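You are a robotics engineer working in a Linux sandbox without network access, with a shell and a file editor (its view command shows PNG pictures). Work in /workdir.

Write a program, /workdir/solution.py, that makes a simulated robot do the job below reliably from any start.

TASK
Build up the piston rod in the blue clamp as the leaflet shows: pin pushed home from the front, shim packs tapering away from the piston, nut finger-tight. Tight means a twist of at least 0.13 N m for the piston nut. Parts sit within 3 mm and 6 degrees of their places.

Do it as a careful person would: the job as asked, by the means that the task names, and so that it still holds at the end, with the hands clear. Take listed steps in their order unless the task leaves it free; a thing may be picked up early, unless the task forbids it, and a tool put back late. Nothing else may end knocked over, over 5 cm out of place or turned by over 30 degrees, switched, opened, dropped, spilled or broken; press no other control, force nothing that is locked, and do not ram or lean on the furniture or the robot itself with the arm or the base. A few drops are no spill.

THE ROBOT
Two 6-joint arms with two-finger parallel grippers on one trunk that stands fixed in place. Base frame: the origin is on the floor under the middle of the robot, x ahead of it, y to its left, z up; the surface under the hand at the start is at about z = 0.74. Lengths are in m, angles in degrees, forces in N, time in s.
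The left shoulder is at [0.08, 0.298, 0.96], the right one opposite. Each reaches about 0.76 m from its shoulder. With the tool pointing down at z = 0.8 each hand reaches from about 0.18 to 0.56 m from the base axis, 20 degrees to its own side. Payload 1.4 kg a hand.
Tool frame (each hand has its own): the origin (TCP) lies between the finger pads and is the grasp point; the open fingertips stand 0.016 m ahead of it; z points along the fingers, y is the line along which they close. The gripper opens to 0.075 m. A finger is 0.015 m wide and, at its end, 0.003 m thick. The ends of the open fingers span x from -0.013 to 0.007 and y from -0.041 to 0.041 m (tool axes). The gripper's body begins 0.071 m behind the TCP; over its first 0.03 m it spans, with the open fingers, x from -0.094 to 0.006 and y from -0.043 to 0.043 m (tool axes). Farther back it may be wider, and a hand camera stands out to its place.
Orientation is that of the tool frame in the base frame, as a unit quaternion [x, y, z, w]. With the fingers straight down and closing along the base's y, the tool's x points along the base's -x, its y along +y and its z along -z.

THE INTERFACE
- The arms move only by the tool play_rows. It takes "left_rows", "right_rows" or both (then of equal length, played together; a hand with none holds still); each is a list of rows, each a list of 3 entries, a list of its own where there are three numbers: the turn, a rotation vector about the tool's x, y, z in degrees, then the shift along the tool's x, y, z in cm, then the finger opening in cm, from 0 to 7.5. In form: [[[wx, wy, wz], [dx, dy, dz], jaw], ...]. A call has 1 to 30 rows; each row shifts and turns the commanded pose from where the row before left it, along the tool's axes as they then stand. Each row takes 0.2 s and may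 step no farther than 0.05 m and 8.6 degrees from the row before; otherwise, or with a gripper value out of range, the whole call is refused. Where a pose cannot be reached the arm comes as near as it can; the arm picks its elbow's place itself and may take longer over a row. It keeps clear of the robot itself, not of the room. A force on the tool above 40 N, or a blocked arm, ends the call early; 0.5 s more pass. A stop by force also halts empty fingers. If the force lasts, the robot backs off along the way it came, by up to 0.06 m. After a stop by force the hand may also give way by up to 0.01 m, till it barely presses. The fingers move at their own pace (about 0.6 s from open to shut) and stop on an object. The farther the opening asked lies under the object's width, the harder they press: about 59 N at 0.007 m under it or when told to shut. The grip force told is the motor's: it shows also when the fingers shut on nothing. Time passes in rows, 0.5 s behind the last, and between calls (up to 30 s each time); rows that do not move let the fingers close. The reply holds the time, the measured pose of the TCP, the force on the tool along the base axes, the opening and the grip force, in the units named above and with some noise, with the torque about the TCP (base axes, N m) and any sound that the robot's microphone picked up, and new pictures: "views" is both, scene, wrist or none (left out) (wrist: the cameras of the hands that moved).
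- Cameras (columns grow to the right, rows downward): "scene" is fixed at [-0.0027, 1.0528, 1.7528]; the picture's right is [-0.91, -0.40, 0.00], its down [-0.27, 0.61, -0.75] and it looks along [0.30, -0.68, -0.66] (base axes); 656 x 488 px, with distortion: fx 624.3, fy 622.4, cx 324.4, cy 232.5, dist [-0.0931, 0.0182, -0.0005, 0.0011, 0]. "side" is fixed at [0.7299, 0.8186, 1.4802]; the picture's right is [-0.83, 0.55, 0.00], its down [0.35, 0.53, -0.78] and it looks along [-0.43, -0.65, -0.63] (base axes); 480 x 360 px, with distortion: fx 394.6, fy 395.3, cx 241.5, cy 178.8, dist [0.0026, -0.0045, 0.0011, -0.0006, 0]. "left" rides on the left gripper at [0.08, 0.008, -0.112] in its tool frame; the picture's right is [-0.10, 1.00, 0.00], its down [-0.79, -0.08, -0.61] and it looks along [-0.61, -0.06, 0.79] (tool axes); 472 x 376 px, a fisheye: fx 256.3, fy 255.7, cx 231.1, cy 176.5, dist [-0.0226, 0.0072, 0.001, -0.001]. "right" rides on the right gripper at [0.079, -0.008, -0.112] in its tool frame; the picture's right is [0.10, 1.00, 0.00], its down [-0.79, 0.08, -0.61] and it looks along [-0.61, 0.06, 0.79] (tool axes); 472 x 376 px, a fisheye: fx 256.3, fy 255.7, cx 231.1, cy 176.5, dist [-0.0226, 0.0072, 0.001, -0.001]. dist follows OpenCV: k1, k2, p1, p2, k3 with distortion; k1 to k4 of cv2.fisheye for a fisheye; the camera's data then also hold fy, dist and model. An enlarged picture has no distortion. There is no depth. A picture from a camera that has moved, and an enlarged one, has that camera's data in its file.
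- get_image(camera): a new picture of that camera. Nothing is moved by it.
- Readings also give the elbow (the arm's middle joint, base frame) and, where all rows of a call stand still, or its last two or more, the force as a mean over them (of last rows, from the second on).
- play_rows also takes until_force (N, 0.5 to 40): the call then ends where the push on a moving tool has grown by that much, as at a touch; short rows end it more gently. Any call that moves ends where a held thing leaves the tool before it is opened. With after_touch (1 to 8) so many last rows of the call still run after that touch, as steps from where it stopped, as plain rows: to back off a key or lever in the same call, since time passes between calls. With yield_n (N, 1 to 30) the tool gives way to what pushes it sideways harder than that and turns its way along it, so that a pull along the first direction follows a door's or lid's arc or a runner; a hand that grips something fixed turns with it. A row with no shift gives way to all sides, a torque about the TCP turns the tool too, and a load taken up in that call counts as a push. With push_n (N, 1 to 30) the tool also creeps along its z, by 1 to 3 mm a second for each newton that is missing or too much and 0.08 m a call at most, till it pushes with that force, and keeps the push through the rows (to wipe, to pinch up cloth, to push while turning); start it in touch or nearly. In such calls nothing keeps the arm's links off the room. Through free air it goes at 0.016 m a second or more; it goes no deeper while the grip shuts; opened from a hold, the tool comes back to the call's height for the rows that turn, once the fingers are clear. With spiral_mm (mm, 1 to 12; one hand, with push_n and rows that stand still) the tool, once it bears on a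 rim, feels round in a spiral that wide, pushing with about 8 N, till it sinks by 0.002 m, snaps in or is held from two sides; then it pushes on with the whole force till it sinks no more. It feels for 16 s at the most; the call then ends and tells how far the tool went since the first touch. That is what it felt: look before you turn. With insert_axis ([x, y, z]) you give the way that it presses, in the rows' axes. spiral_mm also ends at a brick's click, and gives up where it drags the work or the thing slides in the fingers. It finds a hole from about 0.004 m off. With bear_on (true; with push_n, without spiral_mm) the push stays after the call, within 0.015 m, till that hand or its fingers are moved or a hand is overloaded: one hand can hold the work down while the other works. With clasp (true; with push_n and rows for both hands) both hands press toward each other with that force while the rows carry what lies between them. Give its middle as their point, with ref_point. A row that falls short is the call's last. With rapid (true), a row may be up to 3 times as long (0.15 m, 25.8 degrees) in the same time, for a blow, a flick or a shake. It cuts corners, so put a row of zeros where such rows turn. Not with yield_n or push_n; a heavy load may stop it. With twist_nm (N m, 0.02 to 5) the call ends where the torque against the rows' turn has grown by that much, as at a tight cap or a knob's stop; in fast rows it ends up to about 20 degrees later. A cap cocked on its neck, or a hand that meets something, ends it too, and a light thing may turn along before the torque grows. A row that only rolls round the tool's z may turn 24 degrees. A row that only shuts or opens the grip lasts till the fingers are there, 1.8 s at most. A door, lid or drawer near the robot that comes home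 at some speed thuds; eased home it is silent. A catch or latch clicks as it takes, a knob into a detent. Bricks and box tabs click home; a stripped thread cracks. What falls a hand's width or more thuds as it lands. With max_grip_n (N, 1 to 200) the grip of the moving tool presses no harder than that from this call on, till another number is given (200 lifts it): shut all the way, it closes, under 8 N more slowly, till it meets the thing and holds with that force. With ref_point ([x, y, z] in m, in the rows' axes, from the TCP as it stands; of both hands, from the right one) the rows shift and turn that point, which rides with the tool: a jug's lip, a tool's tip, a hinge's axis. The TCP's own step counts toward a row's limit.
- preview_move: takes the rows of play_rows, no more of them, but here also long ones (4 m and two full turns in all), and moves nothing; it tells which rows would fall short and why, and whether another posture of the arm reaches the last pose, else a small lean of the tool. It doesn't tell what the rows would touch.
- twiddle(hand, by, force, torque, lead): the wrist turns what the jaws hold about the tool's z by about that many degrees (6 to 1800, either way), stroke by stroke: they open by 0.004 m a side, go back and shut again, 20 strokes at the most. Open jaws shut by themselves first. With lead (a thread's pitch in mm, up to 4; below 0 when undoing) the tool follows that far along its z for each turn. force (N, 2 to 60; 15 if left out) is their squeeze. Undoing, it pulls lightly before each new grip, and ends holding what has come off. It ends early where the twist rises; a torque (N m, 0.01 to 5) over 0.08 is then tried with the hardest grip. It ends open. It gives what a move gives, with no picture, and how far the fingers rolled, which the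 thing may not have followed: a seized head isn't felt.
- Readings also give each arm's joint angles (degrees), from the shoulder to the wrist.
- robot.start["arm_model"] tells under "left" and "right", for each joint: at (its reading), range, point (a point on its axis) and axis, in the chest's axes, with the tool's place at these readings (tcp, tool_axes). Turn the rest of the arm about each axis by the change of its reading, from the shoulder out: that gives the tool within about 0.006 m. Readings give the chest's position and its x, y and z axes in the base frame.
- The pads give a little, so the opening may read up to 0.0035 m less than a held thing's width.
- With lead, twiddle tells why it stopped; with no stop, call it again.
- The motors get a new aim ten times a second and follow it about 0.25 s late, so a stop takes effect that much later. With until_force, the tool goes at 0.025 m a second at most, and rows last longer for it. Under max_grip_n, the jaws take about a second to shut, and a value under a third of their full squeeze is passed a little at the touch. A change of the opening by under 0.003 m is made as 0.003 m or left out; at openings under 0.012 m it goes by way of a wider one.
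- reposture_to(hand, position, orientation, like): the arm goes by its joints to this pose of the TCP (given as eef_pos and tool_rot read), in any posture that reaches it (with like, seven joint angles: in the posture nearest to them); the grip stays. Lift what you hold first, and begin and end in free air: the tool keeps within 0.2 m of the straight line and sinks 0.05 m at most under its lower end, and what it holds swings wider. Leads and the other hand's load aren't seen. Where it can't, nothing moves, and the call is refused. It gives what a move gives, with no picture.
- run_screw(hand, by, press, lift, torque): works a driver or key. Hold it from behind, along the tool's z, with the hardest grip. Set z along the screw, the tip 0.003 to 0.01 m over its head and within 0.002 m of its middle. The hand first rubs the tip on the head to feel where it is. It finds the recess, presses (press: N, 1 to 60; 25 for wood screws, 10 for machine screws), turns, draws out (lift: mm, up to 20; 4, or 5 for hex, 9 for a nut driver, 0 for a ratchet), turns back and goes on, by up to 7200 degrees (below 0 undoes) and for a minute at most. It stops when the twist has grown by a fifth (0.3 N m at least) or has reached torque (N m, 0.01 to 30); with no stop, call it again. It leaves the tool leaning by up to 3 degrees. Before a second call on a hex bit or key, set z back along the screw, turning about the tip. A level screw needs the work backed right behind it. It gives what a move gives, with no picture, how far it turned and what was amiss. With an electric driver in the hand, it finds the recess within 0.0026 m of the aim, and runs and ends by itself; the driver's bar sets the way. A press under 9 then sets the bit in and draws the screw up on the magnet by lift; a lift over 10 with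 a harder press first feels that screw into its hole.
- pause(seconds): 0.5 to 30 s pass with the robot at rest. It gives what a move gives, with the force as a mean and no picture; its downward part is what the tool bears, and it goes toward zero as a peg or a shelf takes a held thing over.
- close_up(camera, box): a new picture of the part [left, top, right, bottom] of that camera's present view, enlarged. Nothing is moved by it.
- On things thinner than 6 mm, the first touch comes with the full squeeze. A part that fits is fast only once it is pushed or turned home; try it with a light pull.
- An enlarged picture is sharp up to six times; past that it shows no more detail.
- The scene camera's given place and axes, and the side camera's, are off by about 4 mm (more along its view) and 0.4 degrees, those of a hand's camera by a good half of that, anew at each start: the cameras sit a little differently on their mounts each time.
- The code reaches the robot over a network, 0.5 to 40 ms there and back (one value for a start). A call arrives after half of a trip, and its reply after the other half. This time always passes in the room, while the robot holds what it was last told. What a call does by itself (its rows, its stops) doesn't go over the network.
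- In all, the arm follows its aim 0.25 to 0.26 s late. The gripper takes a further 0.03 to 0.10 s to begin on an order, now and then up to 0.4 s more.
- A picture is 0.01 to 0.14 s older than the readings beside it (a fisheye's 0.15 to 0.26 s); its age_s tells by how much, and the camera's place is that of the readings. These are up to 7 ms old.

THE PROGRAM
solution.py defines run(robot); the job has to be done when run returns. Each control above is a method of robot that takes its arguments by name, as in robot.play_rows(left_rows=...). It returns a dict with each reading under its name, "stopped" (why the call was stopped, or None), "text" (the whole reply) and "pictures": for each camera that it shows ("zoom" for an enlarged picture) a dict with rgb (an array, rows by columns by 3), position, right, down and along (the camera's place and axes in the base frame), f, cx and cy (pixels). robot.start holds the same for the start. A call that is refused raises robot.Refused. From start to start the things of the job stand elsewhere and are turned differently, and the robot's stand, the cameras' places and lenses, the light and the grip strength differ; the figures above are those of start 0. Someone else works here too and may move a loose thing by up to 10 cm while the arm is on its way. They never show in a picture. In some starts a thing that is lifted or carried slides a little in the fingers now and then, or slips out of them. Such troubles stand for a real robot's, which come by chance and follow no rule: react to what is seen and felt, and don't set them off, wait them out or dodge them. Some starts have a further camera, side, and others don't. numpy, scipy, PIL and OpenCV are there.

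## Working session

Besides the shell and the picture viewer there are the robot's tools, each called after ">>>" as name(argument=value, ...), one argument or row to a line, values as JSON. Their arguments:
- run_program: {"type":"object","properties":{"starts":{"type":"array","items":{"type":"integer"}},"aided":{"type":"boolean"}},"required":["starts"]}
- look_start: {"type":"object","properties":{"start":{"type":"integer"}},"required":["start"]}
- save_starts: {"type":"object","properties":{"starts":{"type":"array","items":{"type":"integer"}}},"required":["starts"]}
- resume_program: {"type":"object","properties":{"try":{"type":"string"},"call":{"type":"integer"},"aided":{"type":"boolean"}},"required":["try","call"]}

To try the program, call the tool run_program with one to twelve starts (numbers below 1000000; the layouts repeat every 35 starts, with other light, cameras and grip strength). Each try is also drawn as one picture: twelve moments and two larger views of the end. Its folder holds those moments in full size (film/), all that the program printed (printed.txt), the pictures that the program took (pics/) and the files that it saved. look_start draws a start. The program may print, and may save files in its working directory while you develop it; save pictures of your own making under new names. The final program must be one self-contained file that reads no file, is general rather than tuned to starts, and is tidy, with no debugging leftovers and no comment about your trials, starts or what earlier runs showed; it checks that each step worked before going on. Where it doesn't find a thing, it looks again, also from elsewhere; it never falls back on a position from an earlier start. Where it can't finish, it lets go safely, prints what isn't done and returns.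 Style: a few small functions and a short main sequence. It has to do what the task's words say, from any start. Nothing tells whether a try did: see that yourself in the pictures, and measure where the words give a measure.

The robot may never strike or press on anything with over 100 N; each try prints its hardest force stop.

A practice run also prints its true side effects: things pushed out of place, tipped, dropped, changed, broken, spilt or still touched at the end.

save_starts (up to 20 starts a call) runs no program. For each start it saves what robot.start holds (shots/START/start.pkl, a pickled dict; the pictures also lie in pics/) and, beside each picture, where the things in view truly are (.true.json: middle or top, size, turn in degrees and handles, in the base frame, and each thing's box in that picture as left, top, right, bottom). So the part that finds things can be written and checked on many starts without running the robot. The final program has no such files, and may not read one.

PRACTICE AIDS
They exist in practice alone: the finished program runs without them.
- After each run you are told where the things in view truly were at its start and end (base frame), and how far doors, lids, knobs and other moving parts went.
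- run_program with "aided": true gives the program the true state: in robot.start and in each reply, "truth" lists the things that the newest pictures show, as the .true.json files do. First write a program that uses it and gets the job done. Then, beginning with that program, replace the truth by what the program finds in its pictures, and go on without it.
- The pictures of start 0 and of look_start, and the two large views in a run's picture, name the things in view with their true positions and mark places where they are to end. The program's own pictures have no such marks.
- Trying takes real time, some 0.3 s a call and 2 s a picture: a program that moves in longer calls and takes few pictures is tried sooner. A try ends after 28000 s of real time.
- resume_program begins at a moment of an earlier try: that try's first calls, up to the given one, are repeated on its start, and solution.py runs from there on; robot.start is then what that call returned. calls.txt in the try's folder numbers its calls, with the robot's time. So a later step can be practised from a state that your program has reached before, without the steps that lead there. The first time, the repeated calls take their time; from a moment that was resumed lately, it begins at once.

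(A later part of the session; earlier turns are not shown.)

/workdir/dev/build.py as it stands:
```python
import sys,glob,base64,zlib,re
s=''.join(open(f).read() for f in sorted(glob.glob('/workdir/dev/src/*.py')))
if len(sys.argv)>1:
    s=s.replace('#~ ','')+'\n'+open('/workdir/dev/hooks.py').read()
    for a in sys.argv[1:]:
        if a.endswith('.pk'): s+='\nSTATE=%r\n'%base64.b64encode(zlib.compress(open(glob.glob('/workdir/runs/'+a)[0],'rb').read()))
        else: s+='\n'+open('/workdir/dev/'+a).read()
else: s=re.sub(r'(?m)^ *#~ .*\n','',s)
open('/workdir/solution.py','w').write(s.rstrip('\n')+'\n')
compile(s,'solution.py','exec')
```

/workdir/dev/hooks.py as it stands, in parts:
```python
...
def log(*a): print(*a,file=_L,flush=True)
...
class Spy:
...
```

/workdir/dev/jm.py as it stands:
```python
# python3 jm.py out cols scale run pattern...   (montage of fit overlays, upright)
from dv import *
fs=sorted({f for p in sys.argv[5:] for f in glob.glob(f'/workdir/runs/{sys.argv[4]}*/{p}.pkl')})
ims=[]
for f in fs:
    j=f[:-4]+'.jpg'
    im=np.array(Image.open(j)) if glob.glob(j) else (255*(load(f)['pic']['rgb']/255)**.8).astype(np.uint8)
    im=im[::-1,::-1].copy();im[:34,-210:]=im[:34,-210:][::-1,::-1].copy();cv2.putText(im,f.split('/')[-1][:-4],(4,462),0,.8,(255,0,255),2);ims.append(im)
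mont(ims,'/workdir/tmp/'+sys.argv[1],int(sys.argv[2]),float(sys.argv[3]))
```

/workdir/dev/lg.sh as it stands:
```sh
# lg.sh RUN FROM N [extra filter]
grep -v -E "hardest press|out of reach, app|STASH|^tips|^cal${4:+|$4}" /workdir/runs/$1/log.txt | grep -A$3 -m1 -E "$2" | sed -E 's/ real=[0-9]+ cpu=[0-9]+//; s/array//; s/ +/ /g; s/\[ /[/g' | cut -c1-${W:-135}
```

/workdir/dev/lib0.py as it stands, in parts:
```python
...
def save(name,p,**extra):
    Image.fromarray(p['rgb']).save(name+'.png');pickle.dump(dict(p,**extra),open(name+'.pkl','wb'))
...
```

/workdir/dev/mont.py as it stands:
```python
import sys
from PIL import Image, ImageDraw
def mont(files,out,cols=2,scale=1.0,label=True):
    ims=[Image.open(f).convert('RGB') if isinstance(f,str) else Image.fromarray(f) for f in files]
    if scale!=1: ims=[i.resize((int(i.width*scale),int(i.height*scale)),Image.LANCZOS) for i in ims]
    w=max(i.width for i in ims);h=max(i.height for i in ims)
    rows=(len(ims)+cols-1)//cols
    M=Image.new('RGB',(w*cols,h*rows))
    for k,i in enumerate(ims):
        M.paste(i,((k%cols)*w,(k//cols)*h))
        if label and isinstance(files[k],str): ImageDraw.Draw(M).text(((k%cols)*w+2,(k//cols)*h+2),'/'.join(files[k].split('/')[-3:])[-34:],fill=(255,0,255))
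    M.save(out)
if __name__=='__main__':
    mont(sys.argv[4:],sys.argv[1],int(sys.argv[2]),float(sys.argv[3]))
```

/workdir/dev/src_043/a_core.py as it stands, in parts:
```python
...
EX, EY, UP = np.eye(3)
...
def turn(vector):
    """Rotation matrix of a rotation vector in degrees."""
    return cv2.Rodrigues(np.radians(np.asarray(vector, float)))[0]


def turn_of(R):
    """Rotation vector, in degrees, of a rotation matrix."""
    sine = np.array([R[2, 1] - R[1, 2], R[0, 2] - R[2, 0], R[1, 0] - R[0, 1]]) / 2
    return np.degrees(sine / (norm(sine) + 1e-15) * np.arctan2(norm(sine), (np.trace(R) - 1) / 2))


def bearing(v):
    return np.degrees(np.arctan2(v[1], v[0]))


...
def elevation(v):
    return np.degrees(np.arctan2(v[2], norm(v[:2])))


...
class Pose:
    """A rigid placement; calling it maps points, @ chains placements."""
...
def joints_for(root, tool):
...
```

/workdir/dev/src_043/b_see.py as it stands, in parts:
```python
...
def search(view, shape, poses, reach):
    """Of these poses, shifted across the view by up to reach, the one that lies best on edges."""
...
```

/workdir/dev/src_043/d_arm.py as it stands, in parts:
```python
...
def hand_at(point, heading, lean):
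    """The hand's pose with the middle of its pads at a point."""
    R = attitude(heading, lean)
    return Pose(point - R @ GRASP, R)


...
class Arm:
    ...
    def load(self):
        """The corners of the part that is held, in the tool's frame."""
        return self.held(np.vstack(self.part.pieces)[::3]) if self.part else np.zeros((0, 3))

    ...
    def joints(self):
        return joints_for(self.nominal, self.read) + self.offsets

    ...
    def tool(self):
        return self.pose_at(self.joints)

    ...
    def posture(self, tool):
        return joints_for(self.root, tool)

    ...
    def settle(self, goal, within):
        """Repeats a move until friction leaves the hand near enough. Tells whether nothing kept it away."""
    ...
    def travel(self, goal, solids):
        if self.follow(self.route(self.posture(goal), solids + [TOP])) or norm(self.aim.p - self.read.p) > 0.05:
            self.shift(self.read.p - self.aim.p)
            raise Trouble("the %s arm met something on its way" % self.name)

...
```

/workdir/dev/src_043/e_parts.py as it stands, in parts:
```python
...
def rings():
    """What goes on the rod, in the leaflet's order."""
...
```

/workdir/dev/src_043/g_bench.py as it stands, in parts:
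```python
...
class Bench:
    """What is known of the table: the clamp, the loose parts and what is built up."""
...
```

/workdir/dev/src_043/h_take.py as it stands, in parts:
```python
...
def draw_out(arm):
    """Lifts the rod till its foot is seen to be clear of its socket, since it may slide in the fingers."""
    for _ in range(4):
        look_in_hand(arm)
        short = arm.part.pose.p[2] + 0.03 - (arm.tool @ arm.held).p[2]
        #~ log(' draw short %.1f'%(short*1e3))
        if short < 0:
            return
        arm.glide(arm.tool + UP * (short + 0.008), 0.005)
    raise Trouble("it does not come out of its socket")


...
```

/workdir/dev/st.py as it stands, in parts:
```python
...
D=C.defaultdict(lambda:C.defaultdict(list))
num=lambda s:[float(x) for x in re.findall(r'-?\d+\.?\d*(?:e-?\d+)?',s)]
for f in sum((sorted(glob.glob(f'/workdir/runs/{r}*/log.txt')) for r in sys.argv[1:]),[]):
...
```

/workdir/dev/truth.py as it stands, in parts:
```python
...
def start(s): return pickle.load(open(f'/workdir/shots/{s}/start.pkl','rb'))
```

```bash
cd /workdir; for r in runs/039_* runs/040_* runs/041_* runs/043_*; do grep -E "^ (plan|move|drag )" $r/log.txt | sed -E 's/ +/ /g; s/\[ /[/g' | awk -v r=${r:5} '{n=index($0,"["); split(substr($0,n+1),q," "); if (q[3]+0<50) print r, substr($0,1,100)}'; done | head -30; grep -h "out of reach" runs/04[013]_*/log.txt | grep -v "^TROUBLE\|^FAILED" | cut -c1-260 | head -4;  grep -c "out of reach" runs/04[013]_*/log.txt | grep -v ":0"
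```

```text
039_start33  plan left lean 45 45 [-48. 75. 42. 19. 8. -8.] [-36. 26. 80. 29. 0. -0.] [0.5126 -0.1774 0.7738] [0
039_start35  plan left lean 45 45 [-46. 72. 48. 16. 8. -8.] [-26. 13. 97. 25. -0. 0.] [0.5305 -0.1536 0.7738] [0
039_start36  plan left lean 45 45 [-64. 73. 45. 17. -0. -0.] [-45. 23. 84. 28. -0. 0.] [0.3459 -0.2943 0.7738] [
039_start37  plan left lean 53 53 [-30. 81. 38. 9. 10. -7.] [-19. 10. 105. 12. 0. -0.] [0.6735 -0.0227 0.757 ] [
039_start37  move right lean 55 45 [24. 77. 47. 1. -0. 0.] [47. 27. 143. -35. 9. -9.] [0.6827 -0.0228 0.7568] [0
039_start37  plan left lean 45 45 [24. 78. 37. 22. -16. 17.] [-19. 15. 93. 27. 0. -0.] [0.6769 0.5355 0.7598] [0
039_start37  plan left lean 45 45 [-58. 76. 40. 20. 8. -8.] [-19. 15. 95. 25. -0. 0.] [0.4277 -0.2535 0.7738] [0
039_start38  plan right lean 45 45 [68. 75. 44. 16. -0. 0.] [38. 25. 79. 31. -0. 0.] [0.3137 0.3097 0.7583] [0.4
039_start38  plan left lean 45 45 [-58. 76. 38. 20. -0. 0.] [-32. 19. 90. 27. 0. -0.] [0.4083 -0.2641 0.7738] [0
039_start39  plan left lean 50 50 [-70. 73. 48. 10. 9. -8.] [-41. 12. 101. 17. 0. -0.] [0.3096 -0.3207 0.7732] [
039_start40  plan left lean 45 45 [-62. 75. 40. 19. 0. -0.] [-41. 15. 95. 25. 0. -0.] [0.3749 -0.2853 0.7738] [0
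  !#580 play_rows {} STOP None ["left hand out of reach, approached as far as the arm can: row 1 (row 1: the arm would meet the robot's body; short by 0.003 m and 0.0 degrees)"]
  !#581 play_rows {} STOP None ["left hand out of reach, approached as far as the arm can: row 1 (row 1: the arm would meet the robot's body; short by 0.009 m and 0.0 degrees)"]
  !#582 play_rows {} STOP None ["left hand out of reach, approached as far as the arm can: row 1 (row 1: the arm would meet the robot's body; short by 0.01 m and 0.0 degrees)"]
  !#583 play_rows {} STOP None ["left hand out of reach, approached as far as the arm can: row 1 (row 1: the arm would meet the robot's body; short by 0.009 m and 0.0 degrees)"]
runs/040_start14/log.txt:3
runs/040_start15/log.txt:4
runs/041_start49/log.txt:8
runs/041_start51/log.txt:1
runs/041_start55/log.txt:65
runs/043_start86/log.txt:5
```

```bash
cd /workdir; W=140 bash dev/lg.sh 043_start84 '== spring 0' 22 'narrow|mark|look' | head -24; python3 dev/jm.py a.jpg 5 0.5 043_start84 '03[0-9][0-9]_spring*' 
```

```text
== spring 0 #384 t=461
 drag left lean 50 [-2. 70. 59. 0. -4. -87.] [0.742 0.2273 0.7833] [-0.0752 0.0274 0. ]
 sight [-4.9 2.8 -7.9][-0.1 -0.4 37.8] 0.8 col 1.2
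 pressed #396 err [1.5 0. 4.2] rot [-0.2 -3. -0.1] F [1.1 0.6 1.3] w 0.0 44.9
 dragged #397 err [-8.5 -1. -16.3] rot [-0.4 0.3 0.4] F [1. -0.2 0. ] w 0.0 45.7
 sight [-1.9 -11.1 -5.8][1. -0.9 30.1] 0.03 col 2.1
 sight [4.9 20.6 -11. ][-3.8 -0.9 58.5] 0.42 col 1.2
 sight [7. -9.4 -11.4][1.7 4.3 -150. ] 0.35 col 1.4
 drag left lean 50 [-2. 73. 56. 1. -4. -87.] [0.7478 0.2272 0.7755] [-0.08 0. 0. ]
 sight [-8.2 -1.1 -25.1][-2. 1. -152.1] 0.37 col 0.9
TROUBLE it is no longer where it was #407 t=496
== spring 1 #407 t=496
survey #455 t=540 missing [] {}
 truth [0.729, 0.217, 0.751] 90 [0.736, 0.767]
 seek w 0.64 [0.7213 0.24 0.75 ] 1 score 0.79 (([0.7385, 0.227 , 0.7516]), 'tilt 90') #458 t=567
 drag left lean 45 [-1. 70. 58. 7. -4. -86.] [0.7311 0.2318 0.7775] [-0.0752 -0.0274 0. ]
 sight [-5.9 -3.1 1.6][0.8 -0.2 1.1] 0.89 col 1.5
 pressed #471 err [1. 0.9 1.4] rot [-0.2 -2.4 0.2] F [-1.4 0. 1.4] w 0.0 41.0
 dragged #472 err [-7.6 0.4 -15.6] rot [0.1 0.4 -0.1] F [3.4 -1.4 -0.9] w 0.0 41.3
 sight [0.2 26.7 -7.7][-3.4 3.6 -179.4] 0.27 col 2.2
 sight [-5.9 12.7 -15.5][1.5 1. -15. ] 0.87 col 1.5
 drag left lean 45 [-3. 71. 52. 12. -3. -47.] [0.7215 0.2252 0.7735] [-0.0752 -0.0274 0. ]
 sight [-1.5 -0.8 -1.7][-1.3 0.6 -48.6] 0.67 col 1.6
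```

```bash
cd /workdir; for s in 33 37 38 40; do grep -E "^ (plan|move|grip)|^TROUB" runs/039_start$s/log.txt | sed -E 's/ +/ /g; s/\[ /[/g' | awk -v r=$s '/plan|move/{n=index($0,"["); split(substr($0,n+1),q," "); on=(q[3]+0<46); if(on) printf "%s q3=%s ", r,q[3]; next} on{print substr($0,1,90)}'; done; python3 - <<'E'
import pickle
s=pickle.load(open('/workdir/shots/0/start.pkl','rb'))
print([ (j['at'],j['range']) for j in (s['arm_model']['left']['joints'] if 'joints' in s['arm_model']['left'] else s['arm_model']['left'])])
E
cat > dev/x30.py <<'E'
def build(bench):
    arm=bench.arms[0];SAVE[0]=False
    for lean,z in((53,.86),(66,.88)):
        x=.66
        while arm.posture(hand_at(np.array([x,.42,z]),10,lean))[2]>55:x+=.002
        arm.travel(hand_at(np.array([x,.42,z]),10,lean),[])
        for k in range(13):
            g=hand_at(np.array([x+.003*k,.42,z]),10,lean);ok=arm.settle(g,.001)
            log(lean,'x %.3f'%(x+.003*k),'want q3 %.0f'%arm.posture(g)[2],'aim q3 %.0f'%joints_for(arm.nominal,arm.aim)[2],'q3 %.0f'%arm.joints[2],np.round(robot_[0].last['left_joint angles']),'err',((arm.tool.p-g.p)*1e3).round(1),turn_of(arm.tool.R@g.R.T).round(1),ok,_N[0])
robot_=[None]
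def run(robot):
    robot=robot_[0]=Spy(robot);build(Bench(robot))
E
python3 dev/build.py x30.py
```

```text
33 q3=42.  grip #1001 err [-0.1 0.1 0.9] rot [0.2 0.2 -0.2] F [0.2 0.2 0.1] w 0.018 20.4
37 q3=38.  grip #338 err [-1.4 -2.2 4.7] rot [-0.8 -1.1 -0.2] F [1.1 -0.9 -0.6] w 0.0 24.2
 grip #347 err [1.5 -1.2 13.2] rot [-0.7 -1.2 -0.2] F [-0.6 0.4 -0.1] w 0.0 44.8
 grip #357 err [0.2 -1. 8.6] rot [-0.5 -1.1 0.1] F [2.1 -0.2 -0.3] w 0.0 0.1
TROUBLE the grip missed it #359 t=385 real=656 cpu=69
37 q3=37.  grip #536 err [-0.6 -0.1 1.8] rot [-0.2 0.6 0.1] F [0.6 0. 0.3] w 0.0394 23.3
37 q3=40.  grip #934 err [-1. 0.7 -2.9] rot [-0.2 0.1 0.2] F [1.2 -0.9 -0.4] w 0.0338 22.9
38 q3=44.  grip #588 err [-0. 0.7 -0.8] rot [0.2 0.1 -0.1] F [0.6 1.1 0.7] w 0.0269 25.3
38 q3=38.  grip #740 err [0.7 -0.5 -1.1] rot [-0.2 -0.2 -0.2] F [1.7 -0.9 0.5] w 0.0342 25.7
40 q3=40.  grip #518 err [-0.4 0.4 -0.9] rot [0.1 -0.1 0.1] F [0.1 0. 0.5] w 0.031 21.7Traceback (most recent call last):
  File "<stdin>", line 3, in <module>
TypeError: string indices must be integers, not 'str'
```

>>> run_program(
  starts=[0],
  aided=true,
)

```text
start 0: the program ran to its end; ended at 40 s after 50 calls; force stops 0; side effects: none; picture: runs/044_start0/film.png
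truly, at the start (base frame, m): eyed piston rod middle [0.516, 0.453, 0.852], turned -101.0 degrees; clamp pin middle [0.497, 0.355, 0.772], turned -101.0 degrees; bump washer middle [0.486, -0.106, 0.763], turned -54.0 degrees; bump rubber middle [0.287, 0.233, 0.755], turned -47.0 degrees; end cover middle [0.366, 0.159, 0.746], turned 50.0 degrees; seal head middle [0.673, 0.283, 0.751], turned 22.0 degrees; rod seal middle [0.314, 0.071, 0.744], turned -46.0 degrees; seal keeper middle [0.411, -0.249, 0.763], turned -54.0 degrees; top-out spring middle [0.327, 0.471, 0.755], turned 113.0 degrees; spring collar middle [0.311, 0.351, 0.744], turned -98.0 degrees; stop plate middle [0.512, -0.265, 0.764], turned -54.0 degrees; small shim pack middle [0.528, -0.164, 0.763], turned -54.0 degrees; large shim pack middle [0.454, -0.307, 0.763], turned -54.0 degrees; banded piston middle [0.388, 0.3, 0.747], turned 71.0 degrees; large shim pack middle [0.47, -0.206, 0.763], turned -54.0 degrees; medium shim pack middle [0.369, -0.19, 0.763], turned -54.0 degrees
truly, at the end (base frame, m): eyed piston rod middle [0.516, 0.453, 0.852], turned -101.0 degrees; clamp pin middle [0.497, 0.355, 0.772], turned -101.0 degrees; bump washer middle [0.486, -0.106, 0.763], turned -54.0 degrees; bump rubber middle [0.287, 0.233, 0.755], turned -47.0 degrees; end cover middle [0.366, 0.159, 0.746], turned 50.0 degrees; seal head middle [0.673, 0.283, 0.751], turned 22.0 degrees; rod seal middle [0.314, 0.071, 0.744], turned -46.0 degrees; seal keeper middle [0.411, -0.249, 0.763], turned -54.0 degrees; top-out spring middle [0.327, 0.471, 0.755], turned 113.0 degrees; spring collar middle [0.311, 0.351, 0.744], turned -98.0 degrees; stop plate middle [0.512, -0.265, 0.764], turned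 -54.0 degrees; small shim pack middle [0.528, -0.164, 0.763], turned -54.0 degrees; large shim pack middle [0.454, -0.307, 0.763], turned -54.0 degrees; banded piston middle [0.388, 0.3, 0.747], turned 71.0 degrees; large shim pack middle [0.47, -0.206, 0.763], turned -54.0 degrees; medium shim pack middle [0.369, -0.19, 0.763], turned -54.0 degrees
```

```bash
cd /workdir; sed -E 's/ +/ /g; s/\[ /[/g' runs/044_start0/log.txt | cut -c1-170 | head -40
```

```text
53 x 0.718 want q3 54 aim q3 54 q3 54 [-10. 60. 0. 54. 13. 90. -0.] err [0.7 -0.3 0.9] [-0. -0.2 0.1] True 5
53 x 0.721 want q3 52 aim q3 52 q3 53 [-10. 61. 0. 53. 14. 90. -0.] err [0.1 0.5 -0.9] [-0.1 -0.1 0.1] True 7
53 x 0.724 want q3 50 aim q3 50 q3 51 [-10. 62. 0. 51. 14. 90. -0.] err [-0. 0.1 -0.5] [0. -0.1 0. ] True 8
53 x 0.727 want q3 48 aim q3 48 q3 49 [-10. 63. 0. 49. 15. 90. -0.] err [-0.3 0.3 0.5] [0. -0.1 0. ] True 9
53 x 0.730 want q3 46 aim q3 46 q3 47 [-10. 64. 0. 46. 16. 90. -0.] err [-0.1 0.5 0.2] [0. -0.2 0. ] True 10
53 x 0.733 want q3 44 aim q3 43 q3 44 [-10. 65. 0. 44. 18. 90. -0.] err [0.1 0.5 -0.3] [-0.1 -0.2 -0. ] True 11
53 x 0.736 want q3 41 aim q3 40 q3 41 [-10. 66. 0. 41. 19. 90. -0.] err [0.1 0.1 0.6] [-0.1 -0.2 -0.2] True 13
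53 x 0.739 want q3 38 aim q3 37 q3 38 [-10. 68. 0. 39. 20. 90. 0.] err [0.4 -0.1 -1.5] [-0.1 -0.1 -0.2] True 14
53 x 0.742 want q3 35 aim q3 34 q3 35 [-10. 70. 0. 35. 22. 90. 0.] err [0.2 -0.1 0.2] [-0.1 -0.1 -0.2] True 15
53 x 0.745 want q3 31 aim q3 30 q3 32 [-10. 71. 0. 32. 24. 90. 0.] err [-0.3 -0.5 0.9] [-0.1 -0.2 -0.2] True 16
53 x 0.748 want q3 26 aim q3 24 q3 27 [-10. 74. 0. 27. 26. 90. 0.] err [-0.3 0.1 -0.1] [-0.1 -0.1 -0.2] True 17
53 x 0.751 want q3 14 aim q3 14 q3 20 [-10. 77. 0. 20. 30. 90. 0.] err [-0.4 0.1 -1.7] [-0.1 -0. -0.2] True 18
 !#24 play_rows {} STOP None ['left hand out of reach, approached as far as the arm can: row 1 (row 1: the arm is stretched; short by 0.003 m and 0.0 degrees)']
53 x 0.754 want q3 14 aim q3 19 q3 14 [-10. 80. 0. 14. 33. 90. 0.] err [-3.5 -0.4 -1.1] [-0.2 0.2 -0.2] True 26
66 x 0.760 want q3 54 aim q3 53 q3 54 [-10. 63. 0. 54. -3. 90. 0.] err [0. -0.1 -0.5] [-0. 0.1 -0. ] True 28
66 x 0.763 want q3 53 aim q3 51 q3 52 [-10. 64. 0. 52. -2. 90. 0.] err [0.6 0.7 0.1] [-0. 0.1 -0. ] True 29
66 x 0.766 want q3 50 aim q3 50 q3 51 [-10. 64. 0. 51. -1. 90. 0.] err [-0.4 -0.6 0.5] [0. 0.1 0. ] True 30
66 x 0.769 want q3 48 aim q3 47 q3 48 [-10. 66. 0. 48. 0. 90. 0.] err [0.9 -0.1 0.6] [0. -0. -0.1] True 31
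66 x 0.772 want q3 46 aim q3 46 q3 46 [-10. 67. 0. 46. 1. 90. 0.] err [0.5 0.2 0.3] [0. -0. -0.1] True 32
66 x 0.775 want q3 44 aim q3 44 q3 44 [-9. 68. 0. 44. 2. 90. 0.] err [-0.1 -0.7 0.7] [0. 0.1 -0.1] True 33
66 x 0.778 want q3 41 aim q3 41 q3 41 [-9. 70. 0. 41. 4. 90. 0.] err [0.3 0. -1.3] [0. 0.1 -0.1] True 34
66 x 0.781 want q3 38 aim q3 39 q3 38 [-9. 71. 0. 38. 5. 91. 0.] err [0.4 0. 0. ] [0. -0.1 -0.1] True 35
66 x 0.784 want q3 35 aim q3 36 q3 35 [-9. 72. 0. 35. 6. 91. 0.] err [-0.1 0.1 -0.2] [0. 0.1 -0.1] True 36
66 x 0.787 want q3 31 aim q3 31 q3 31 [-9. 74. 0. 31. 9. 91. 0.] err [0.1 0.7 0.7] [0.1 -0.1 -0.1] True 38
66 x 0.790 want q3 26 aim q3 26 q3 24 [-9. 78. 0. 25. 12. 91. 0.] err [0.8 -0.3 0.1] [0. -0.1 -0.1] True 40
66 x 0.793 want q3 14 aim q3 14 q3 17 [-9. 81. 0. 18. 15. 91. 0.] err [-0.6 -0.6 0. ] [0. 0.1 -0.1] True 42
 !#48 play_rows {} STOP None ['left hand out of reach, approached as far as the arm can: row 1 (row 1: the arm is stretched; short by 0.007 m and 1.0 degrees)']
66 x 0.796 want q3 14 aim q3 14 q3 14 [-9. 82. 0. 15. 17. 91. 1.] err [-3.6 -0.6 -0.2] [-0. 0.2 0.4] True 50
```

```bash
cd /workdir; W=150 bash dev/lg.sh 043_start99 '== rod 1' 60 'narrow|mark|look|in hand' | head -44
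```

```text
== rod 1 #142 t=167
survey #190 t=209 missing [] {'piston': [0.326, 0.356, 0.74]}
 truth [0.447, 0.415, 0.752] 94 [0.734, 0.771]
 seek w 0.77 [0.4053 0.4103 0.75 ] 2 score 0.55 (([0.4022, 0.4037, 0.768 ]), 'tilt 97') #196 t=245
 seek w 0.76 [0.52 0.4571 0.75 ] 2 score 0.84 (([0.5138, 0.4477, 0.7594]), 'tilt 94') #202 t=254
 move rod left lean -0 0 [18. 59. 66. 55. 0. -2.] [-28. 36. 109. 35. -0. 2.] [0.4773 0.4341 0.767 ] [0.3448 0.1523 0.767 ]
 sight [1.8 2. 2.8][0.3 0.4 0.1] 0.88 col 0.0
 sight [-0. -0. 0.2][0. -1.1 -0. ] 0.72 col 0.0
 grip #215 err [-0.2 -0.4 0. ] rot [0.3 0.1 0.3] F [-0.6 -0.7 -0.2] w 0.0132 50.6
 down #232 err [0.7 -1.6 -4.6] rot [0.3 -0. -0.3] F [1.7 -0.4 -1.4] w 0.0135 50.8
 move rod left lean -0 -0 [-28. 37. 109. 34. 0. 3.] [-28. 37. 109. 34. -0. 2.] [0.345 0.1522 0.76 ] [0.3447 0.1523 0.76 ]
 sight [-1. -0.2 -1. ][-0.2 1.6 -0.8] 0.88 col 0.0
 sight [-0.1 0.4 0.7][-0.2 -0.4 0. ] 0.73 col 0.0
 grip #246 err [0.1 -0.2 1.4] rot [-0.2 -0.1 -0.1] F [-0.5 -1. -0.7] w 0.0132 51.2
 down #264 err [1.2 0. 0.4] rot [-0.3 -0.3 0.5] F [-0.1 -0.9 -2.4] w 0.0132 51.0
 move rod left lean -0 -0 [-28. 37. 109. 33. 0. 2.] [-28. 37. 109. 34. -0. 2.] [0.3445 0.1524 0.76 ] [0.3447 0.1523 0.76 ]
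 sight [-0.3 0.8 -2.3][-0.1 1.5 -0.3] 0.93 col 0.0
 sight [-0.8 -1.2 0.5][-0.2 -0.3 0.1] 0.73 col 0.0
 grip #277 err [-0.7 0.2 -0.9] rot [0.6 0.4 -0.2] F [0.7 -0.6 0. ] w 0.0135 50.9
 down #294 err [0.5 -0.4 -1.4] rot [-0. 0.1 0.2] F [-0.2 -0.4 -2. ] w 0.0135 50.8
 move rod left lean -0 -0 [-28. 37. 109. 34. 0. 2.] [-28. 37. 109. 34. -0. 2.] [0.3453 0.152 0.76 ] [0.3447 0.1523 0.76 ]
 sight [-0.8 -0. -1.5][-0.1 1.6 -0.4] 0.87 col 0.0
 sight [-0. 0.7 0.4][-0. -0.3 0.2] 0.77 col 0.0
 grip #305 err [-0.2 -0. -0.2] rot [0.1 0.3 0.1] F [-0.7 0.8 0.7] w 0.0135 50.8
 down #323 err [0.9 -0.1 -1.6] rot [-0.2 -0.1 -0.2] F [-0.5 0.4 -0.7] w 0.0135 50.8
 move rod left lean -0 -0 [-28. 37. 109. 34. 0. 2.] [-28. 37. 109. 34. -0. 2.] [0.3448 0.1523 0.76 ] [0.3447 0.1523 0.76 ]
 sight [-0.5 1.1 -1.2][0.4 1.4 -0.2] 0.89 col 0.0
 sight [-0.4 -0.2 -0.1][-0.1 -0.3 0.1] 0.75 col 0.0
 grip #334 err [0.1 0.1 -1.5] rot [-0.1 -0.3 0.2] F [0.9 -0.1 0.8] w 0.0135 50.9
 down #349 err [0.2 -0. 0.2] rot [-0.1 -0.3 0.2] F [1.4 -0.9 0.7] w 0.0135 50.8
 move rod left lean -0 -0 [-28. 37. 109. 34. 0. 2.] [-28. 37. 109. 34. -0. 2.] [0.3447 0.1523 0.76 ] [0.3447 0.1523 0.76 ]
 sight [-0.5 0.6 -0.8][-0. 1.5 -0. ] 0.85 col 0.0
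 sight [-0. 0.4 0.6][-0. -0.4 0.1] 0.77 col 0.0
 grip #362 err [-0. 0.1 -1.1] rot [-0. 0.2 -0.1] F [0.4 -0.3 -0.3] w 0.0135 51.8
 down #383 err [-0.5 1.5 -0.5] rot [0. -0.1 0.2] F [-2.4 0.6 -2.6] w 0.0135 50.9
TROUBLE it could not be brought to hand #385 t=434
== rod 2 #385 t=434
survey #433 t=477 missing [] {}
 truth [0.318, 0.169, 0.748] 92 [0.735, 0.761]
 seek w 0.73 [0.3046 0.1705 0.75 ] 2 score 0.38 (([0.2876, 0.1557, 0.7518]), 'tilt 84') #440 t=521
 seek w 0.46 [0.6255 0.4703 0.75 ] 2 score 0.53 (([0.6089, 0.4633, 0.7635]), 'tilt 95') #446 t=532
 seek w 0.45 [0.3178 0.3342 0.75 ] 2 score 0.36 (([0.312 , 0.3268, 0.759 ]), 'tilt 94') #452 t=546
 seek w 0.37 [0.2531 0.2071 0.75 ] 2 score 0.58 (([0.26 , 0.2046, 0.7497]), 'tilt 90') #460 t=568
 seek w 0.28 [0.6109 0.4978 0.75 ] 2 score 0.42 (([0.6313, 0.4969, 0.7497]), 'tilt 89') #466 t=580
```

```bash
cd /workdir; W=140 bash dev/lg.sh 043_start107 '== small blue shims 1' 60 'narrow|mark|look|in hand' | head -24; echo; W=140 bash dev/lg.sh 043_start83 '== nut 0' 60 'narrow|mark|look|in hand' | cut -c1-130 | head -30
```

```text
== small blue shims 1 #476 t=558
survey #524 t=602 missing [] {}
 seek w 0.26 [0.5054 0.14 0.75 ] 2 score 0.36 (([0.4952, 0.155 , 0.7726]), 'tilt 46') #531 t=637
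 seek w 0.00 [0.5205 -0.1146 0.7639] 2 score 0.12 (([0.526 , -0.1188, 0.7512]), 'tilt 71') #538 t=656
 seek w 0.17 [0.5186 0.1537 0.75 ] 2 score 0.50 (([0.5031, 0.1654, 0.7853]), 'tilt 90') #545 t=672
 seek w 0.14 [0.3178 0.261 0.75 ] 2 score 0.51 (([0.33 , 0.255 , 0.7513]), 'tilt 0') #553 t=697
 seek w 0.13 [0.52 0.4163 0.75 ] 2 score 0.33 (([0.5118, 0.4159, 0.7709]), 'tilt 43') #559 t=709
 seek w 0.11 [0.4862 0.1429 0.75 ] 2 score 0.40 (([0.4511, 0.1542, 0.8187]), 'tilt 89') #566 t=728
survey #614 t=788 missing [] {}
 seek w 0.26 [0.5054 0.14 0.75 ] 2 score 0.37 (([0.468 , 0.169 , 0.8095]), 'tilt 71') #621 t=829
 seek w 0.10 [0.5162 0.1154 0.75 ] 1 score 0.58 (([0.4772, 0.1313, 0.8166]), 'tilt 90') #625 t=842
 seek w 0.09 [0.5524 0.4187 0.75 ] 2 score 0.11 (([0.5508, 0.4138, 0.7512]), 'tilt 70') #632 t=855
 seek w 0.17 [0.5186 0.1537 0.75 ] 2 score 0.49 (([0.504 , 0.1636, 0.7841]), 'tilt 90') #638 t=868
 seek w 0.07 [0.5708 0.15 0.75 ] 1 score 0.55 (([0.5757, 0.1293, 0.7549]), 'tilt 2') #641 t=874
 seek w 0.15 [0.5356 0.315 0.75 ] 2 score 0.22 (([0.5271, 0.3277, 0.7523]), 'tilt 90') #647 t=883
 move small blue shims left lean 57 -35 [-17. 23. 137. -36. -15. 10.] [-46. 68. 68. 71. 23. 38.] [0.4709 0.1358 0.824 ] [0.3737 0.1105 0.748
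 sight [11.8 9.6 -0.1][2.3 -4.4 -0.2] 0.43 col 3.1
TROUBLE it is no longer where it was #651 t=897
== small blue shims 2 #651 t=897
survey #699 t=941 missing [] {}
 seek w 0.00 [0.4772 0.1313 0.8166] 2 score 0.32 (([0.4931, 0.1417, 0.8063]), 'tilt 40') #706 t=972
 seek w 0.15 [0.3166 0.261 0.75 ] 2 score 0.42 (([0.3328, 0.2561, 0.7505]), 'tilt 1') #713 t=990
 seek w 0.13 [0.52 0.4163 0.75 ] 2 score 0.36 (([0.5144, 0.424 , 0.7656]), 'tilt 42') #719 t=1002
 seek w 0.25 [0.5042 0.14 0.75 ] 2 score 0.33 (([0.4747, 0.1593, 0.81 ]), 'tilt 55') #725 t=1018

== nut 0 #618 t=719
 plan left lean 45 45 [44. 23. 143. 4. -44. 75.] [-31. 4. 106. 25. -0. -0.] [0.3092 0.4222 0.7583] [0.4243 0.0807 0.9949]
 sight [0.9 -2.4 -1.5][-0.2 0. -0.6] 0.87 col 1.0
 sight [-1.1 -0.9 -0.4][-0.1 -0.2 0.3] 0.92 col 2.0
 grip #629 err [-0.5 -1. -1. ] rot [-0.3 -0.2 -0.2] F [-1.2 -0.2 -0.8] w 0.0163 21.1
 DROP at row 10 of 15
 dropped near [0.4222, 0.0856, 1.0783]
 !#633 play_rows {} STOP injected: the held thing left the tool ['heard: thud']
TROUBLE it slipped out of the fingers #633 t=741
== nut 1 #633 t=741
 !#634 play_rows {} STOP None ['heard: thud, thud']
survey #681 t=784 missing [] {}
 seek w 0.24 [0.4448 0.3485 0.75 ] 2 score 0.24 (([0.4354, 0.3545, 0.7541]), 'tilt 79') #687 t=810
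 seek w 0.00 [0.3166 0.4167 0.7427] 2 score 0.03 (([0.3197, 0.4088, 0.7764]), 'tilt 21') #693 t=824
 seek w 0.14 [0.4503 0.2299 0.75 ] 2 score 0.17 (([0.464 , 0.2368, 0.7547]), 'tilt 90') #699 t=836
 seek w 0.10 [0.515 0.2778 0.75 ] 2 score 0.19 (([0.4979, 0.2754, 0.7528]), 'tilt 90') #705 t=850
 seek w 0.09 [0.467 0.3569 0.75 ] 2 score 0.13 (([0.4601, 0.3489, 0.7491]), 'tilt 45') #711 t=864
 seek w 0.17 [0.4652 0.2455 0.75 ] 2 score 0.19 (([0.4641, 0.2476, 0.7493]), 'tilt 42') #717 t=878
survey #765 t=941 missing [] {}
 seek w 0.24 [0.4448 0.3485 0.75 ] 2 score 0.21 (([0.4177, 0.3476, 0.766 ]), 'tilt 44') #771 t=973
 seek w 0.14 [0.4503 0.2299 0.75 ] 2 score 0.15 (([0.4524, 0.2382, 0.7624]), 'tilt 90') #777 t=987
 seek w 0.07 [0.473 0.2898 0.75 ] 2 score 0.15 (([0.4691, 0.2791, 0.7746]), 'tilt 51') #783 t=1001
 seek w 0.06 [0.1303 0.649 0.75 ] 2 score 0.28 (([0.1339, 0.6301, 0.7848]), 'tilt 24') #789 t=1015
 seek w 0.06 [0.1447 0.6717 0.75 ] 2 score 0.37 (([0.1429, 0.6572, 0.7847]), 'tilt 68') #795 t=1029
 seek w 0.05 [0.1483 0.613 0.75 ] 2 score 0.29 (([0.1479, 0.5978, 0.8118]), 'tilt 88') #801 t=1044
 seat [-2.9 -2.3 -3.9][-0. 0.5 -1.5] 0.48
DONE nut #805 t=1058
END #806 t=1060
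```

```bash
cd /workdir; grep -A3 " DROP" runs/043_start107/log.txt | cut -c1-130 | sed -n 5,9p; python3 - <<'E'
from PIL import Image
im=Image.open('/workdir/runs/043_start107/film.png');print(im.size)
w,h=im.size
im.crop((0,int(h*.55),w,h)).convert('RGB').save('/workdir/tmp/a.jpg',quality=85)
E
```

```text
--
 DROP at row 6 of 10
 dropped near [0.5228, 0.1302, 1.0511]
  !#476 play_rows {} STOP injected: the held thing left the tool ['heard: thud']
TROUBLE it slipped out of the fingers #476 t=558 real=918 cpu=122
(1280, 1000)
```

View /workdir/tmp/a.jpg

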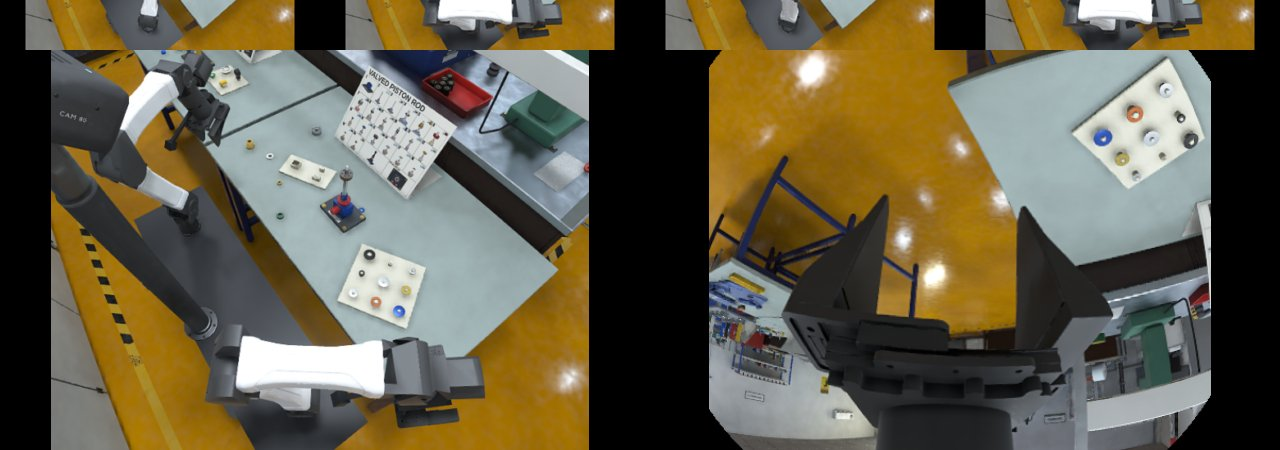

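```bash
cd /workdir; W=135 bash dev/lg.sh 043_start84 '== small silver shims 1' 70 'narrow|mark|look|in hand|survey' | head -34; ls runs/043_start99/*.pk;  python3 dev/jm.py a.jpg 5 0.5 043_start84 '1[0-4]*smallsilvershims_sight*' | tail -1
```

```text
== small silver shims 1 #788 t=1048
 seek w 0.67 [0.5473 0.24 0.75 ] 2 score 0.43 (([0.5483, 0.2293, 0.7482]), 'tilt 46') #842 t=1117
 seek w 0.00 [0.5456 -0.2538 0.7581] 2 score 0.31 (([0.5461, -0.2572, 0.7554]), 'tilt 86') #849 t=1130
 seek w 0.48 [0.6363 0.261 0.75 ] 2 score 0.37 (([0.6278, 0.2499, 0.7608]), 'tilt 37') #856 t=1144
 seek w 0.47 [0.7585 0.3413 0.75 ] 1 score 0.30 (([0.6894, 0.3449, 0.8124]), 'tilt 85') #859 t=1152
 seek w 0.43 [0.5366 0.333 0.75 ] 2 score 0.28 (([0.5077, 0.3267, 0.7972]), 'tilt 0') #865 t=1160
 seek w 0.42 [0.4424 -0.1917 0.75 ] 2 score 0.82 (([0.4388, -0.1961, 0.7516]), 'tilt 0') #872 t=1178
 move small silver shims right lean -0 -0 [15. 51. 81. 48. 0. -0.] [-14. 45. 94. 41. 0. 1.] [0.4407 -0.1955 0.7706] [0.4097 -0.3864 0.7
 sight [-2. 0.4 -3.6][-0.1 1.1 1.7] 0.85 col 1.1
 sight [-0.4 1.4 0.2][0.7 -0.6 0.4] 0.89 col 1.6
 grip #893 err [-0.3 0.6 -3.6] rot [0.2 -0.3 -0. ] F [0.4 0.4 2.4] w 0.0198 22.3
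 down #905 err [0. -0.3 -3.5] rot [0. -0.3 -0.1] F [-0.8 0.2 2.8] w 0.0198 22.4
 plan right lean 50 50 [-13. 29. 152. -51. -0. 0.] [35. 37. 65. 28. 0. -0.] [0.4013 -0.3843 0.7578] [0.5331 0.0303 0.9948]
 sight [1.5 -2.5 -4.5][1.9 1.7 -1.3] 0.68 col 1.0
 sight [-0. 1. -1.7][0.5 -0.9 0.6] 0.56 col 1.7
 grip #923 err [3.4 -2.3 -2.4] rot [-1.2 -2.7 -0.1] F [0.1 0.4 2.8] w 0.0191 22.0
 sight [8.8 -2.2 -2.1][-1.4 -0.2 3.3] 0.69 col 1.6
 SNAG #939 err [4.9 -3. 0.7] rot [0.8 1.1 0.1] F [-3.8 1.4 5.3] w 0.0328 0.1
TROUBLE the grip missed it #940 t=1253
== small silver shims 2 #940 t=1253
 seek w 0.46 [0.6145 0.4007 0.75 ] 2 score 0.46 (([0.5982, 0.3844, 0.7574]), 'tilt 81') #994 t=1320
 seek w 0.00 [0.4166 -0.3929 0.7341] 2 score 0.82 (([0.4111, -0.3919, 0.7411]), 'tilt 1') #1001 t=1333
 plan right lean 50 50 [-14. 29. 151. -50. 0. -0.] [35. 37. 65. 28. 0. -0.] [0.4046 -0.3902 0.7578] [0.5331 0.0303 0.9947]
 sight [-0.4 0.2 -4.8][-0.6 1. -0.7] 0.85 col 1.1
 sight [-1. -0.3 -0.3][0.1 -2.2 -2.1] 0.94 col 1.3
 grip #1021 err [1.7 -4.1 -2.2] rot [-1.4 -2.8 -0.8] F [-1.2 -1.6 0.4] w 0.0 42.9
 sight [-1.4 4.5 1.8][2.6 2.8 0.1] 0.35 col 1.1
 grip #1034 err [-0.8 -3.8 -2.9] rot [-1.7 -3.4 -0.7] F [-4.7 1.5 8.1] w 0.0 45.4
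 sight [1. -6. 4.1][0.7 1.6 -0.1] 0.19 col 1.1
 grip #1050 err [0.2 -4.1 -2.7] rot [-1.6 -2.6 -0.8] F [-4.3 0.6 5.3] w 0.0 23.6
TROUBLE the grip missed it #1053 t=1388
== small silver shims 3 #1053 t=1388
 seek w 0.43 [0.3394 -0.3649 0.75 ] 2 score 0.83 (([0.3505, -0.3705, 0.7411]), 'tilt 0') #1107 t=1458
 plan right lean 50 50 [-8. 26. 165. -60. -12. 10.] [35. 37. 65. 28. 0. -0.] [0.3443 -0.3679 0.7578] [0.5331 0.0303 0.9947]
runs/043_start99/state_seek190.pk
runs/043_start99/state_seek433.pk
runs/043_start99/state_seek560.pk
```

View /workdir/tmp/a.jpg

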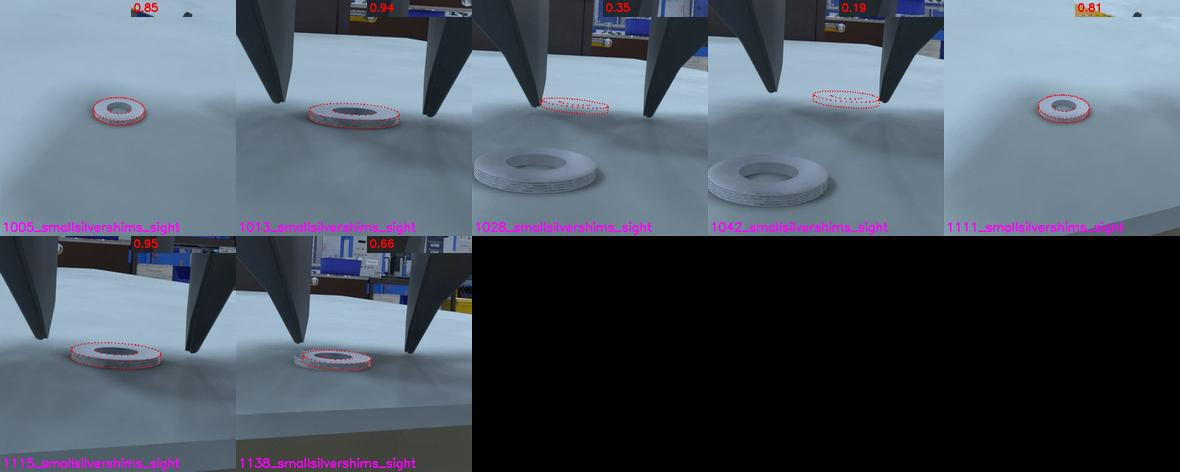

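```bash
cd /workdir/dev; cat > t_thin2.py <<'E'
from dv import *
import re,os
P={p.name:p for p in rings()}
for f in sorted(glob.glob('/workdir/runs/04[0-35-9]_*/log.txt')+glob.glob('/workdir/runs/039_*/log.txt')):
    d=os.path.dirname(f);part=None
    for l in open(f):
        if l.startswith('== '):m=re.match(r'== (.*) (\d+) #',l);part=P.get(m[1]);att=int(m[2])
        if l.startswith(' sight'):sg=l.split()[-3]
        if l.startswith(' grip') and part and part.height<.005 and att:
            n=int(re.search(r'#(\d+)',l)[1]);v=[float(x) for x in re.findall(r'-?\d+\.?\d*',l)][1:]
            c=[g for g in sorted(glob.glob(d+'/*_sight.pkl')) if int(os.path.basename(g)[:4])<n][-1];D=load(c);T=Pose(*D['tool'])
            if part.name.replace(' ','') not in c or T.p[2]>.766 and abs(v[4])+abs(v[3])<.9 and v[8]<1.5:continue
            h=bearing(T.R[:,1])-90;B=turn(UP*-h);e=B@v[:3];r=B@v[3:6]
            corner=e+np.cross(np.radians(r),B@T.R@[7,0,16])
            print(d[14:],part.name[:13].ljust(13),'lean %3.0f'%-elevation(T.R[:,0]),'corner',corner.round(1),'rot',r.round(1),'sight',sg,'short %.1f'%((part.width-v[9])*1e3),'OK' if part.width-v[9]<.00155 else '----')
E
python3 t_thin2.py | sed -E 's/\[ +/[/g; s/ +/ /g' | grep -v "041_start49 nut" 
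```

```text
040_start10 small blue sh lean 45 corner [0.3 2. -1.5] rot [-1.1 -1.9 0.6] sight 0.78 short 23.0 ----
040_start10 small blue sh lean 45 corner [1.6 -0.6 -2.2] rot [-2.3 -2.1 0.2] sight 0.46 short 23.0 ----
040_start10 small blue sh lean 45 corner [4.5 -1.5 -1.7] rot [-1.2 -1.6 0.2] sight 0.46 short 23.0 ----
040_start10 small blue sh lean 30 corner [1.9 0.7 -1.9] rot [-0.4 -1.4 0. ] sight 0.77 short 0.9 OK
040_start10 small blue sh lean 50 corner [2.1 -1.3 -1.7] rot [-0.1 -2.7 -0.7] sight 0.93 short 1.9 ----
040_start14 bump washer lean 45 corner [1. -0.3 -1.5] rot [0.2 -2.2 -0.2] sight 0.88 short 1.3 OK
040_start14 medium silver lean 45 corner [2.5 -0.3 -1.5] rot [0. -2.1 -0.2] sight 0.98 short 1.1 OK
040_start15 stop plate lean 46 corner [2.6 -0.8 -1.7] rot [0.1 -2.3 -0.2] sight 0.89 short 1.1 OK
040_start15 large silver lean 30 corner [4.5 -1.7 -2.7] rot [-1. -1.8 0.3] sight 0.7 short 1.2 OK
040_start15 small silver lean -0 corner [0.3 2. -4.8] rot [-0.6 -0.5 -0.2] sight 0.7 short 0.9 OK
040_start15 small silver lean 45 corner [4.6 -2.7 -1.7] rot [-1.2 -2.5 -0.3] sight 1.0 short 1.6 ----
041_start51 stop plate lean 30 corner [0.8 -1.8 -1.5] rot [-0. -1.6 -0.2] sight 0.97 short 1.1 OK
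041_start51 stop plate lean 45 corner [2.4 0.2 -1.4] rot [-0.1 -1.3 -0.1] sight 0.93 short 1.1 OK
041_start55 medium silver lean 46 corner [1. 1. 1.2] rot [-0.1 0.2 0.2] sight 0.17 short 28.0 ----
041_start55 medium silver lean 45 corner [0.7 0.3 -1.3] rot [0.2 0.3 0. ] sight 0.33 short 28.0 ----
042_start59 small blue sh lean 43 corner [-0.8 -6.3 7.9] rot [-0.4 -0.1 -0.8] sight 0.96 short 23.0 ----
042_start59 small blue sh lean 43 corner [-0.6 -3. 4.6] rot [-0.6 -1.6 -0.8] sight 0.78 short 23.0 ----
042_start59 small blue sh lean 46 corner [-1.2 4.4 -1.5] rot [-0. -0.6 -0.6] sight 1.0 short 23.0 ----
042_start59 small blue sh lean 30 corner [0.3 3.6 -1.8] rot [-0.3 -0.4 -0.3] sight 0.73 short 23.0 ----
042_start59 small blue sh lean 31 corner [17.9 4.1 0.9] rot [-0.2 -1.2 0.1] sight 0.94 short 23.0 ----
042_start59 small blue sh lean 30 corner [1. 2.3 -2.2] rot [-0.1 -0.7 -0.4] sight 0.85 short 23.0 ----
042_start59 small blue sh lean 45 corner [2.4 0.2 -1.6] rot [-0. -1.9 0. ] sight 0.92 short 1.3 OK
042_start65 small silver lean 54 corner [3.3 -1.5 4.6] rot [0.5 1.9 -0.3] sight 0.67 short 21.0 ----
042_start65 small silver lean 54 corner [5.3 -1.4 4.3] rot [0.2 2.1 0. ] sight 0.79 short 21.0 ----
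042_start65 small silver lean 54 corner [-1.5 1.1 0.6] rot [-0.7 -1.2 0. ] sight 0.74 short 1.2 OK
043_start76 bump washer lean 40 corner [1.3 2.4 -1.6] rot [-0.4 -2. 0.4] sight 0.52 short 1.2 OK
043_start76 seal keeper lean 45 corner [-1.4 -0.5 -1.2] rot [-0.2 -3.2 0.1] sight 0.75 short 1.3 OK
043_start76 large blue sh lean 40 corner [3.7 -0.7 -1.9] rot [-1.1 -2.8 0.4] sight 0.65 short 1.4 OK
043_start76 medium silver lean 45 corner [1.1 1.2 -1.7] rot [-0.8 -1.8 0.4] sight 0.97 short 1.3 OK
043_start83 large silver lean 0 corner [-0.6 2.6 -4.1] rot [-0.4 0.2 0. ] sight 0.93 short 1.0 OK
043_start83 large silver lean 45 corner [2.7 -0.2 -1.6] rot [-0.2 -2.4 0. ] sight 0.9 short 1.3 OK
043_start83 medium silver lean 45 corner [2.9 -1.2 -2. ] rot [0.5 -1.9 -0.2] sight 0.99 short 1.4 OK
043_start84 small silver lean -0 corner [-0. 0.7 -3.6] rot [0.1 -0.3 0. ] sight 0.89 short 1.2 OK
043_start84 small silver lean 50 corner [4.6 -1.6 -2. ] rot [-0.5 -2.9 -0.1] sight 0.56 short 1.9 ----
043_start84 small silver lean 50 corner [3.5 -3.8 -1.8] rot [-0.7 -3.1 -0.8] sight 0.94 short 21.0 ----
043_start84 small silver lean 50 corner [1.2 -4.2 -2.4] rot [-0.8 -3.7 -0.7] sight 0.35 short 21.0 ----
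043_start84 small silver lean 50 corner [2. -4.3 -2.3] rot [-0.9 -2.9 -0.8] sight 0.19 short 21.0 ----
043_start84 small silver lean 50 corner [2.7 -6.1 -2.3] rot [-0.3 -2.9 -1.4] sight 0.95 short 21.0 ----
043_start86 small blue sh lean 52 corner [1.3 1.1 -1.4] rot [-1.2 -1.3 0.6] sight 0.69 short 1.1 OK
043_start86 large silver lean 30 corner [-0.4 1.6 -2.2] rot [-0.2 -0.8 0.2] sight 0.91 short 1.0 OK
043_start86 large silver lean 45 corner [0.5 -0.9 -1.8] rot [-0.2 -1.6 -0.2] sight 1.0 short 1.0 OK
```

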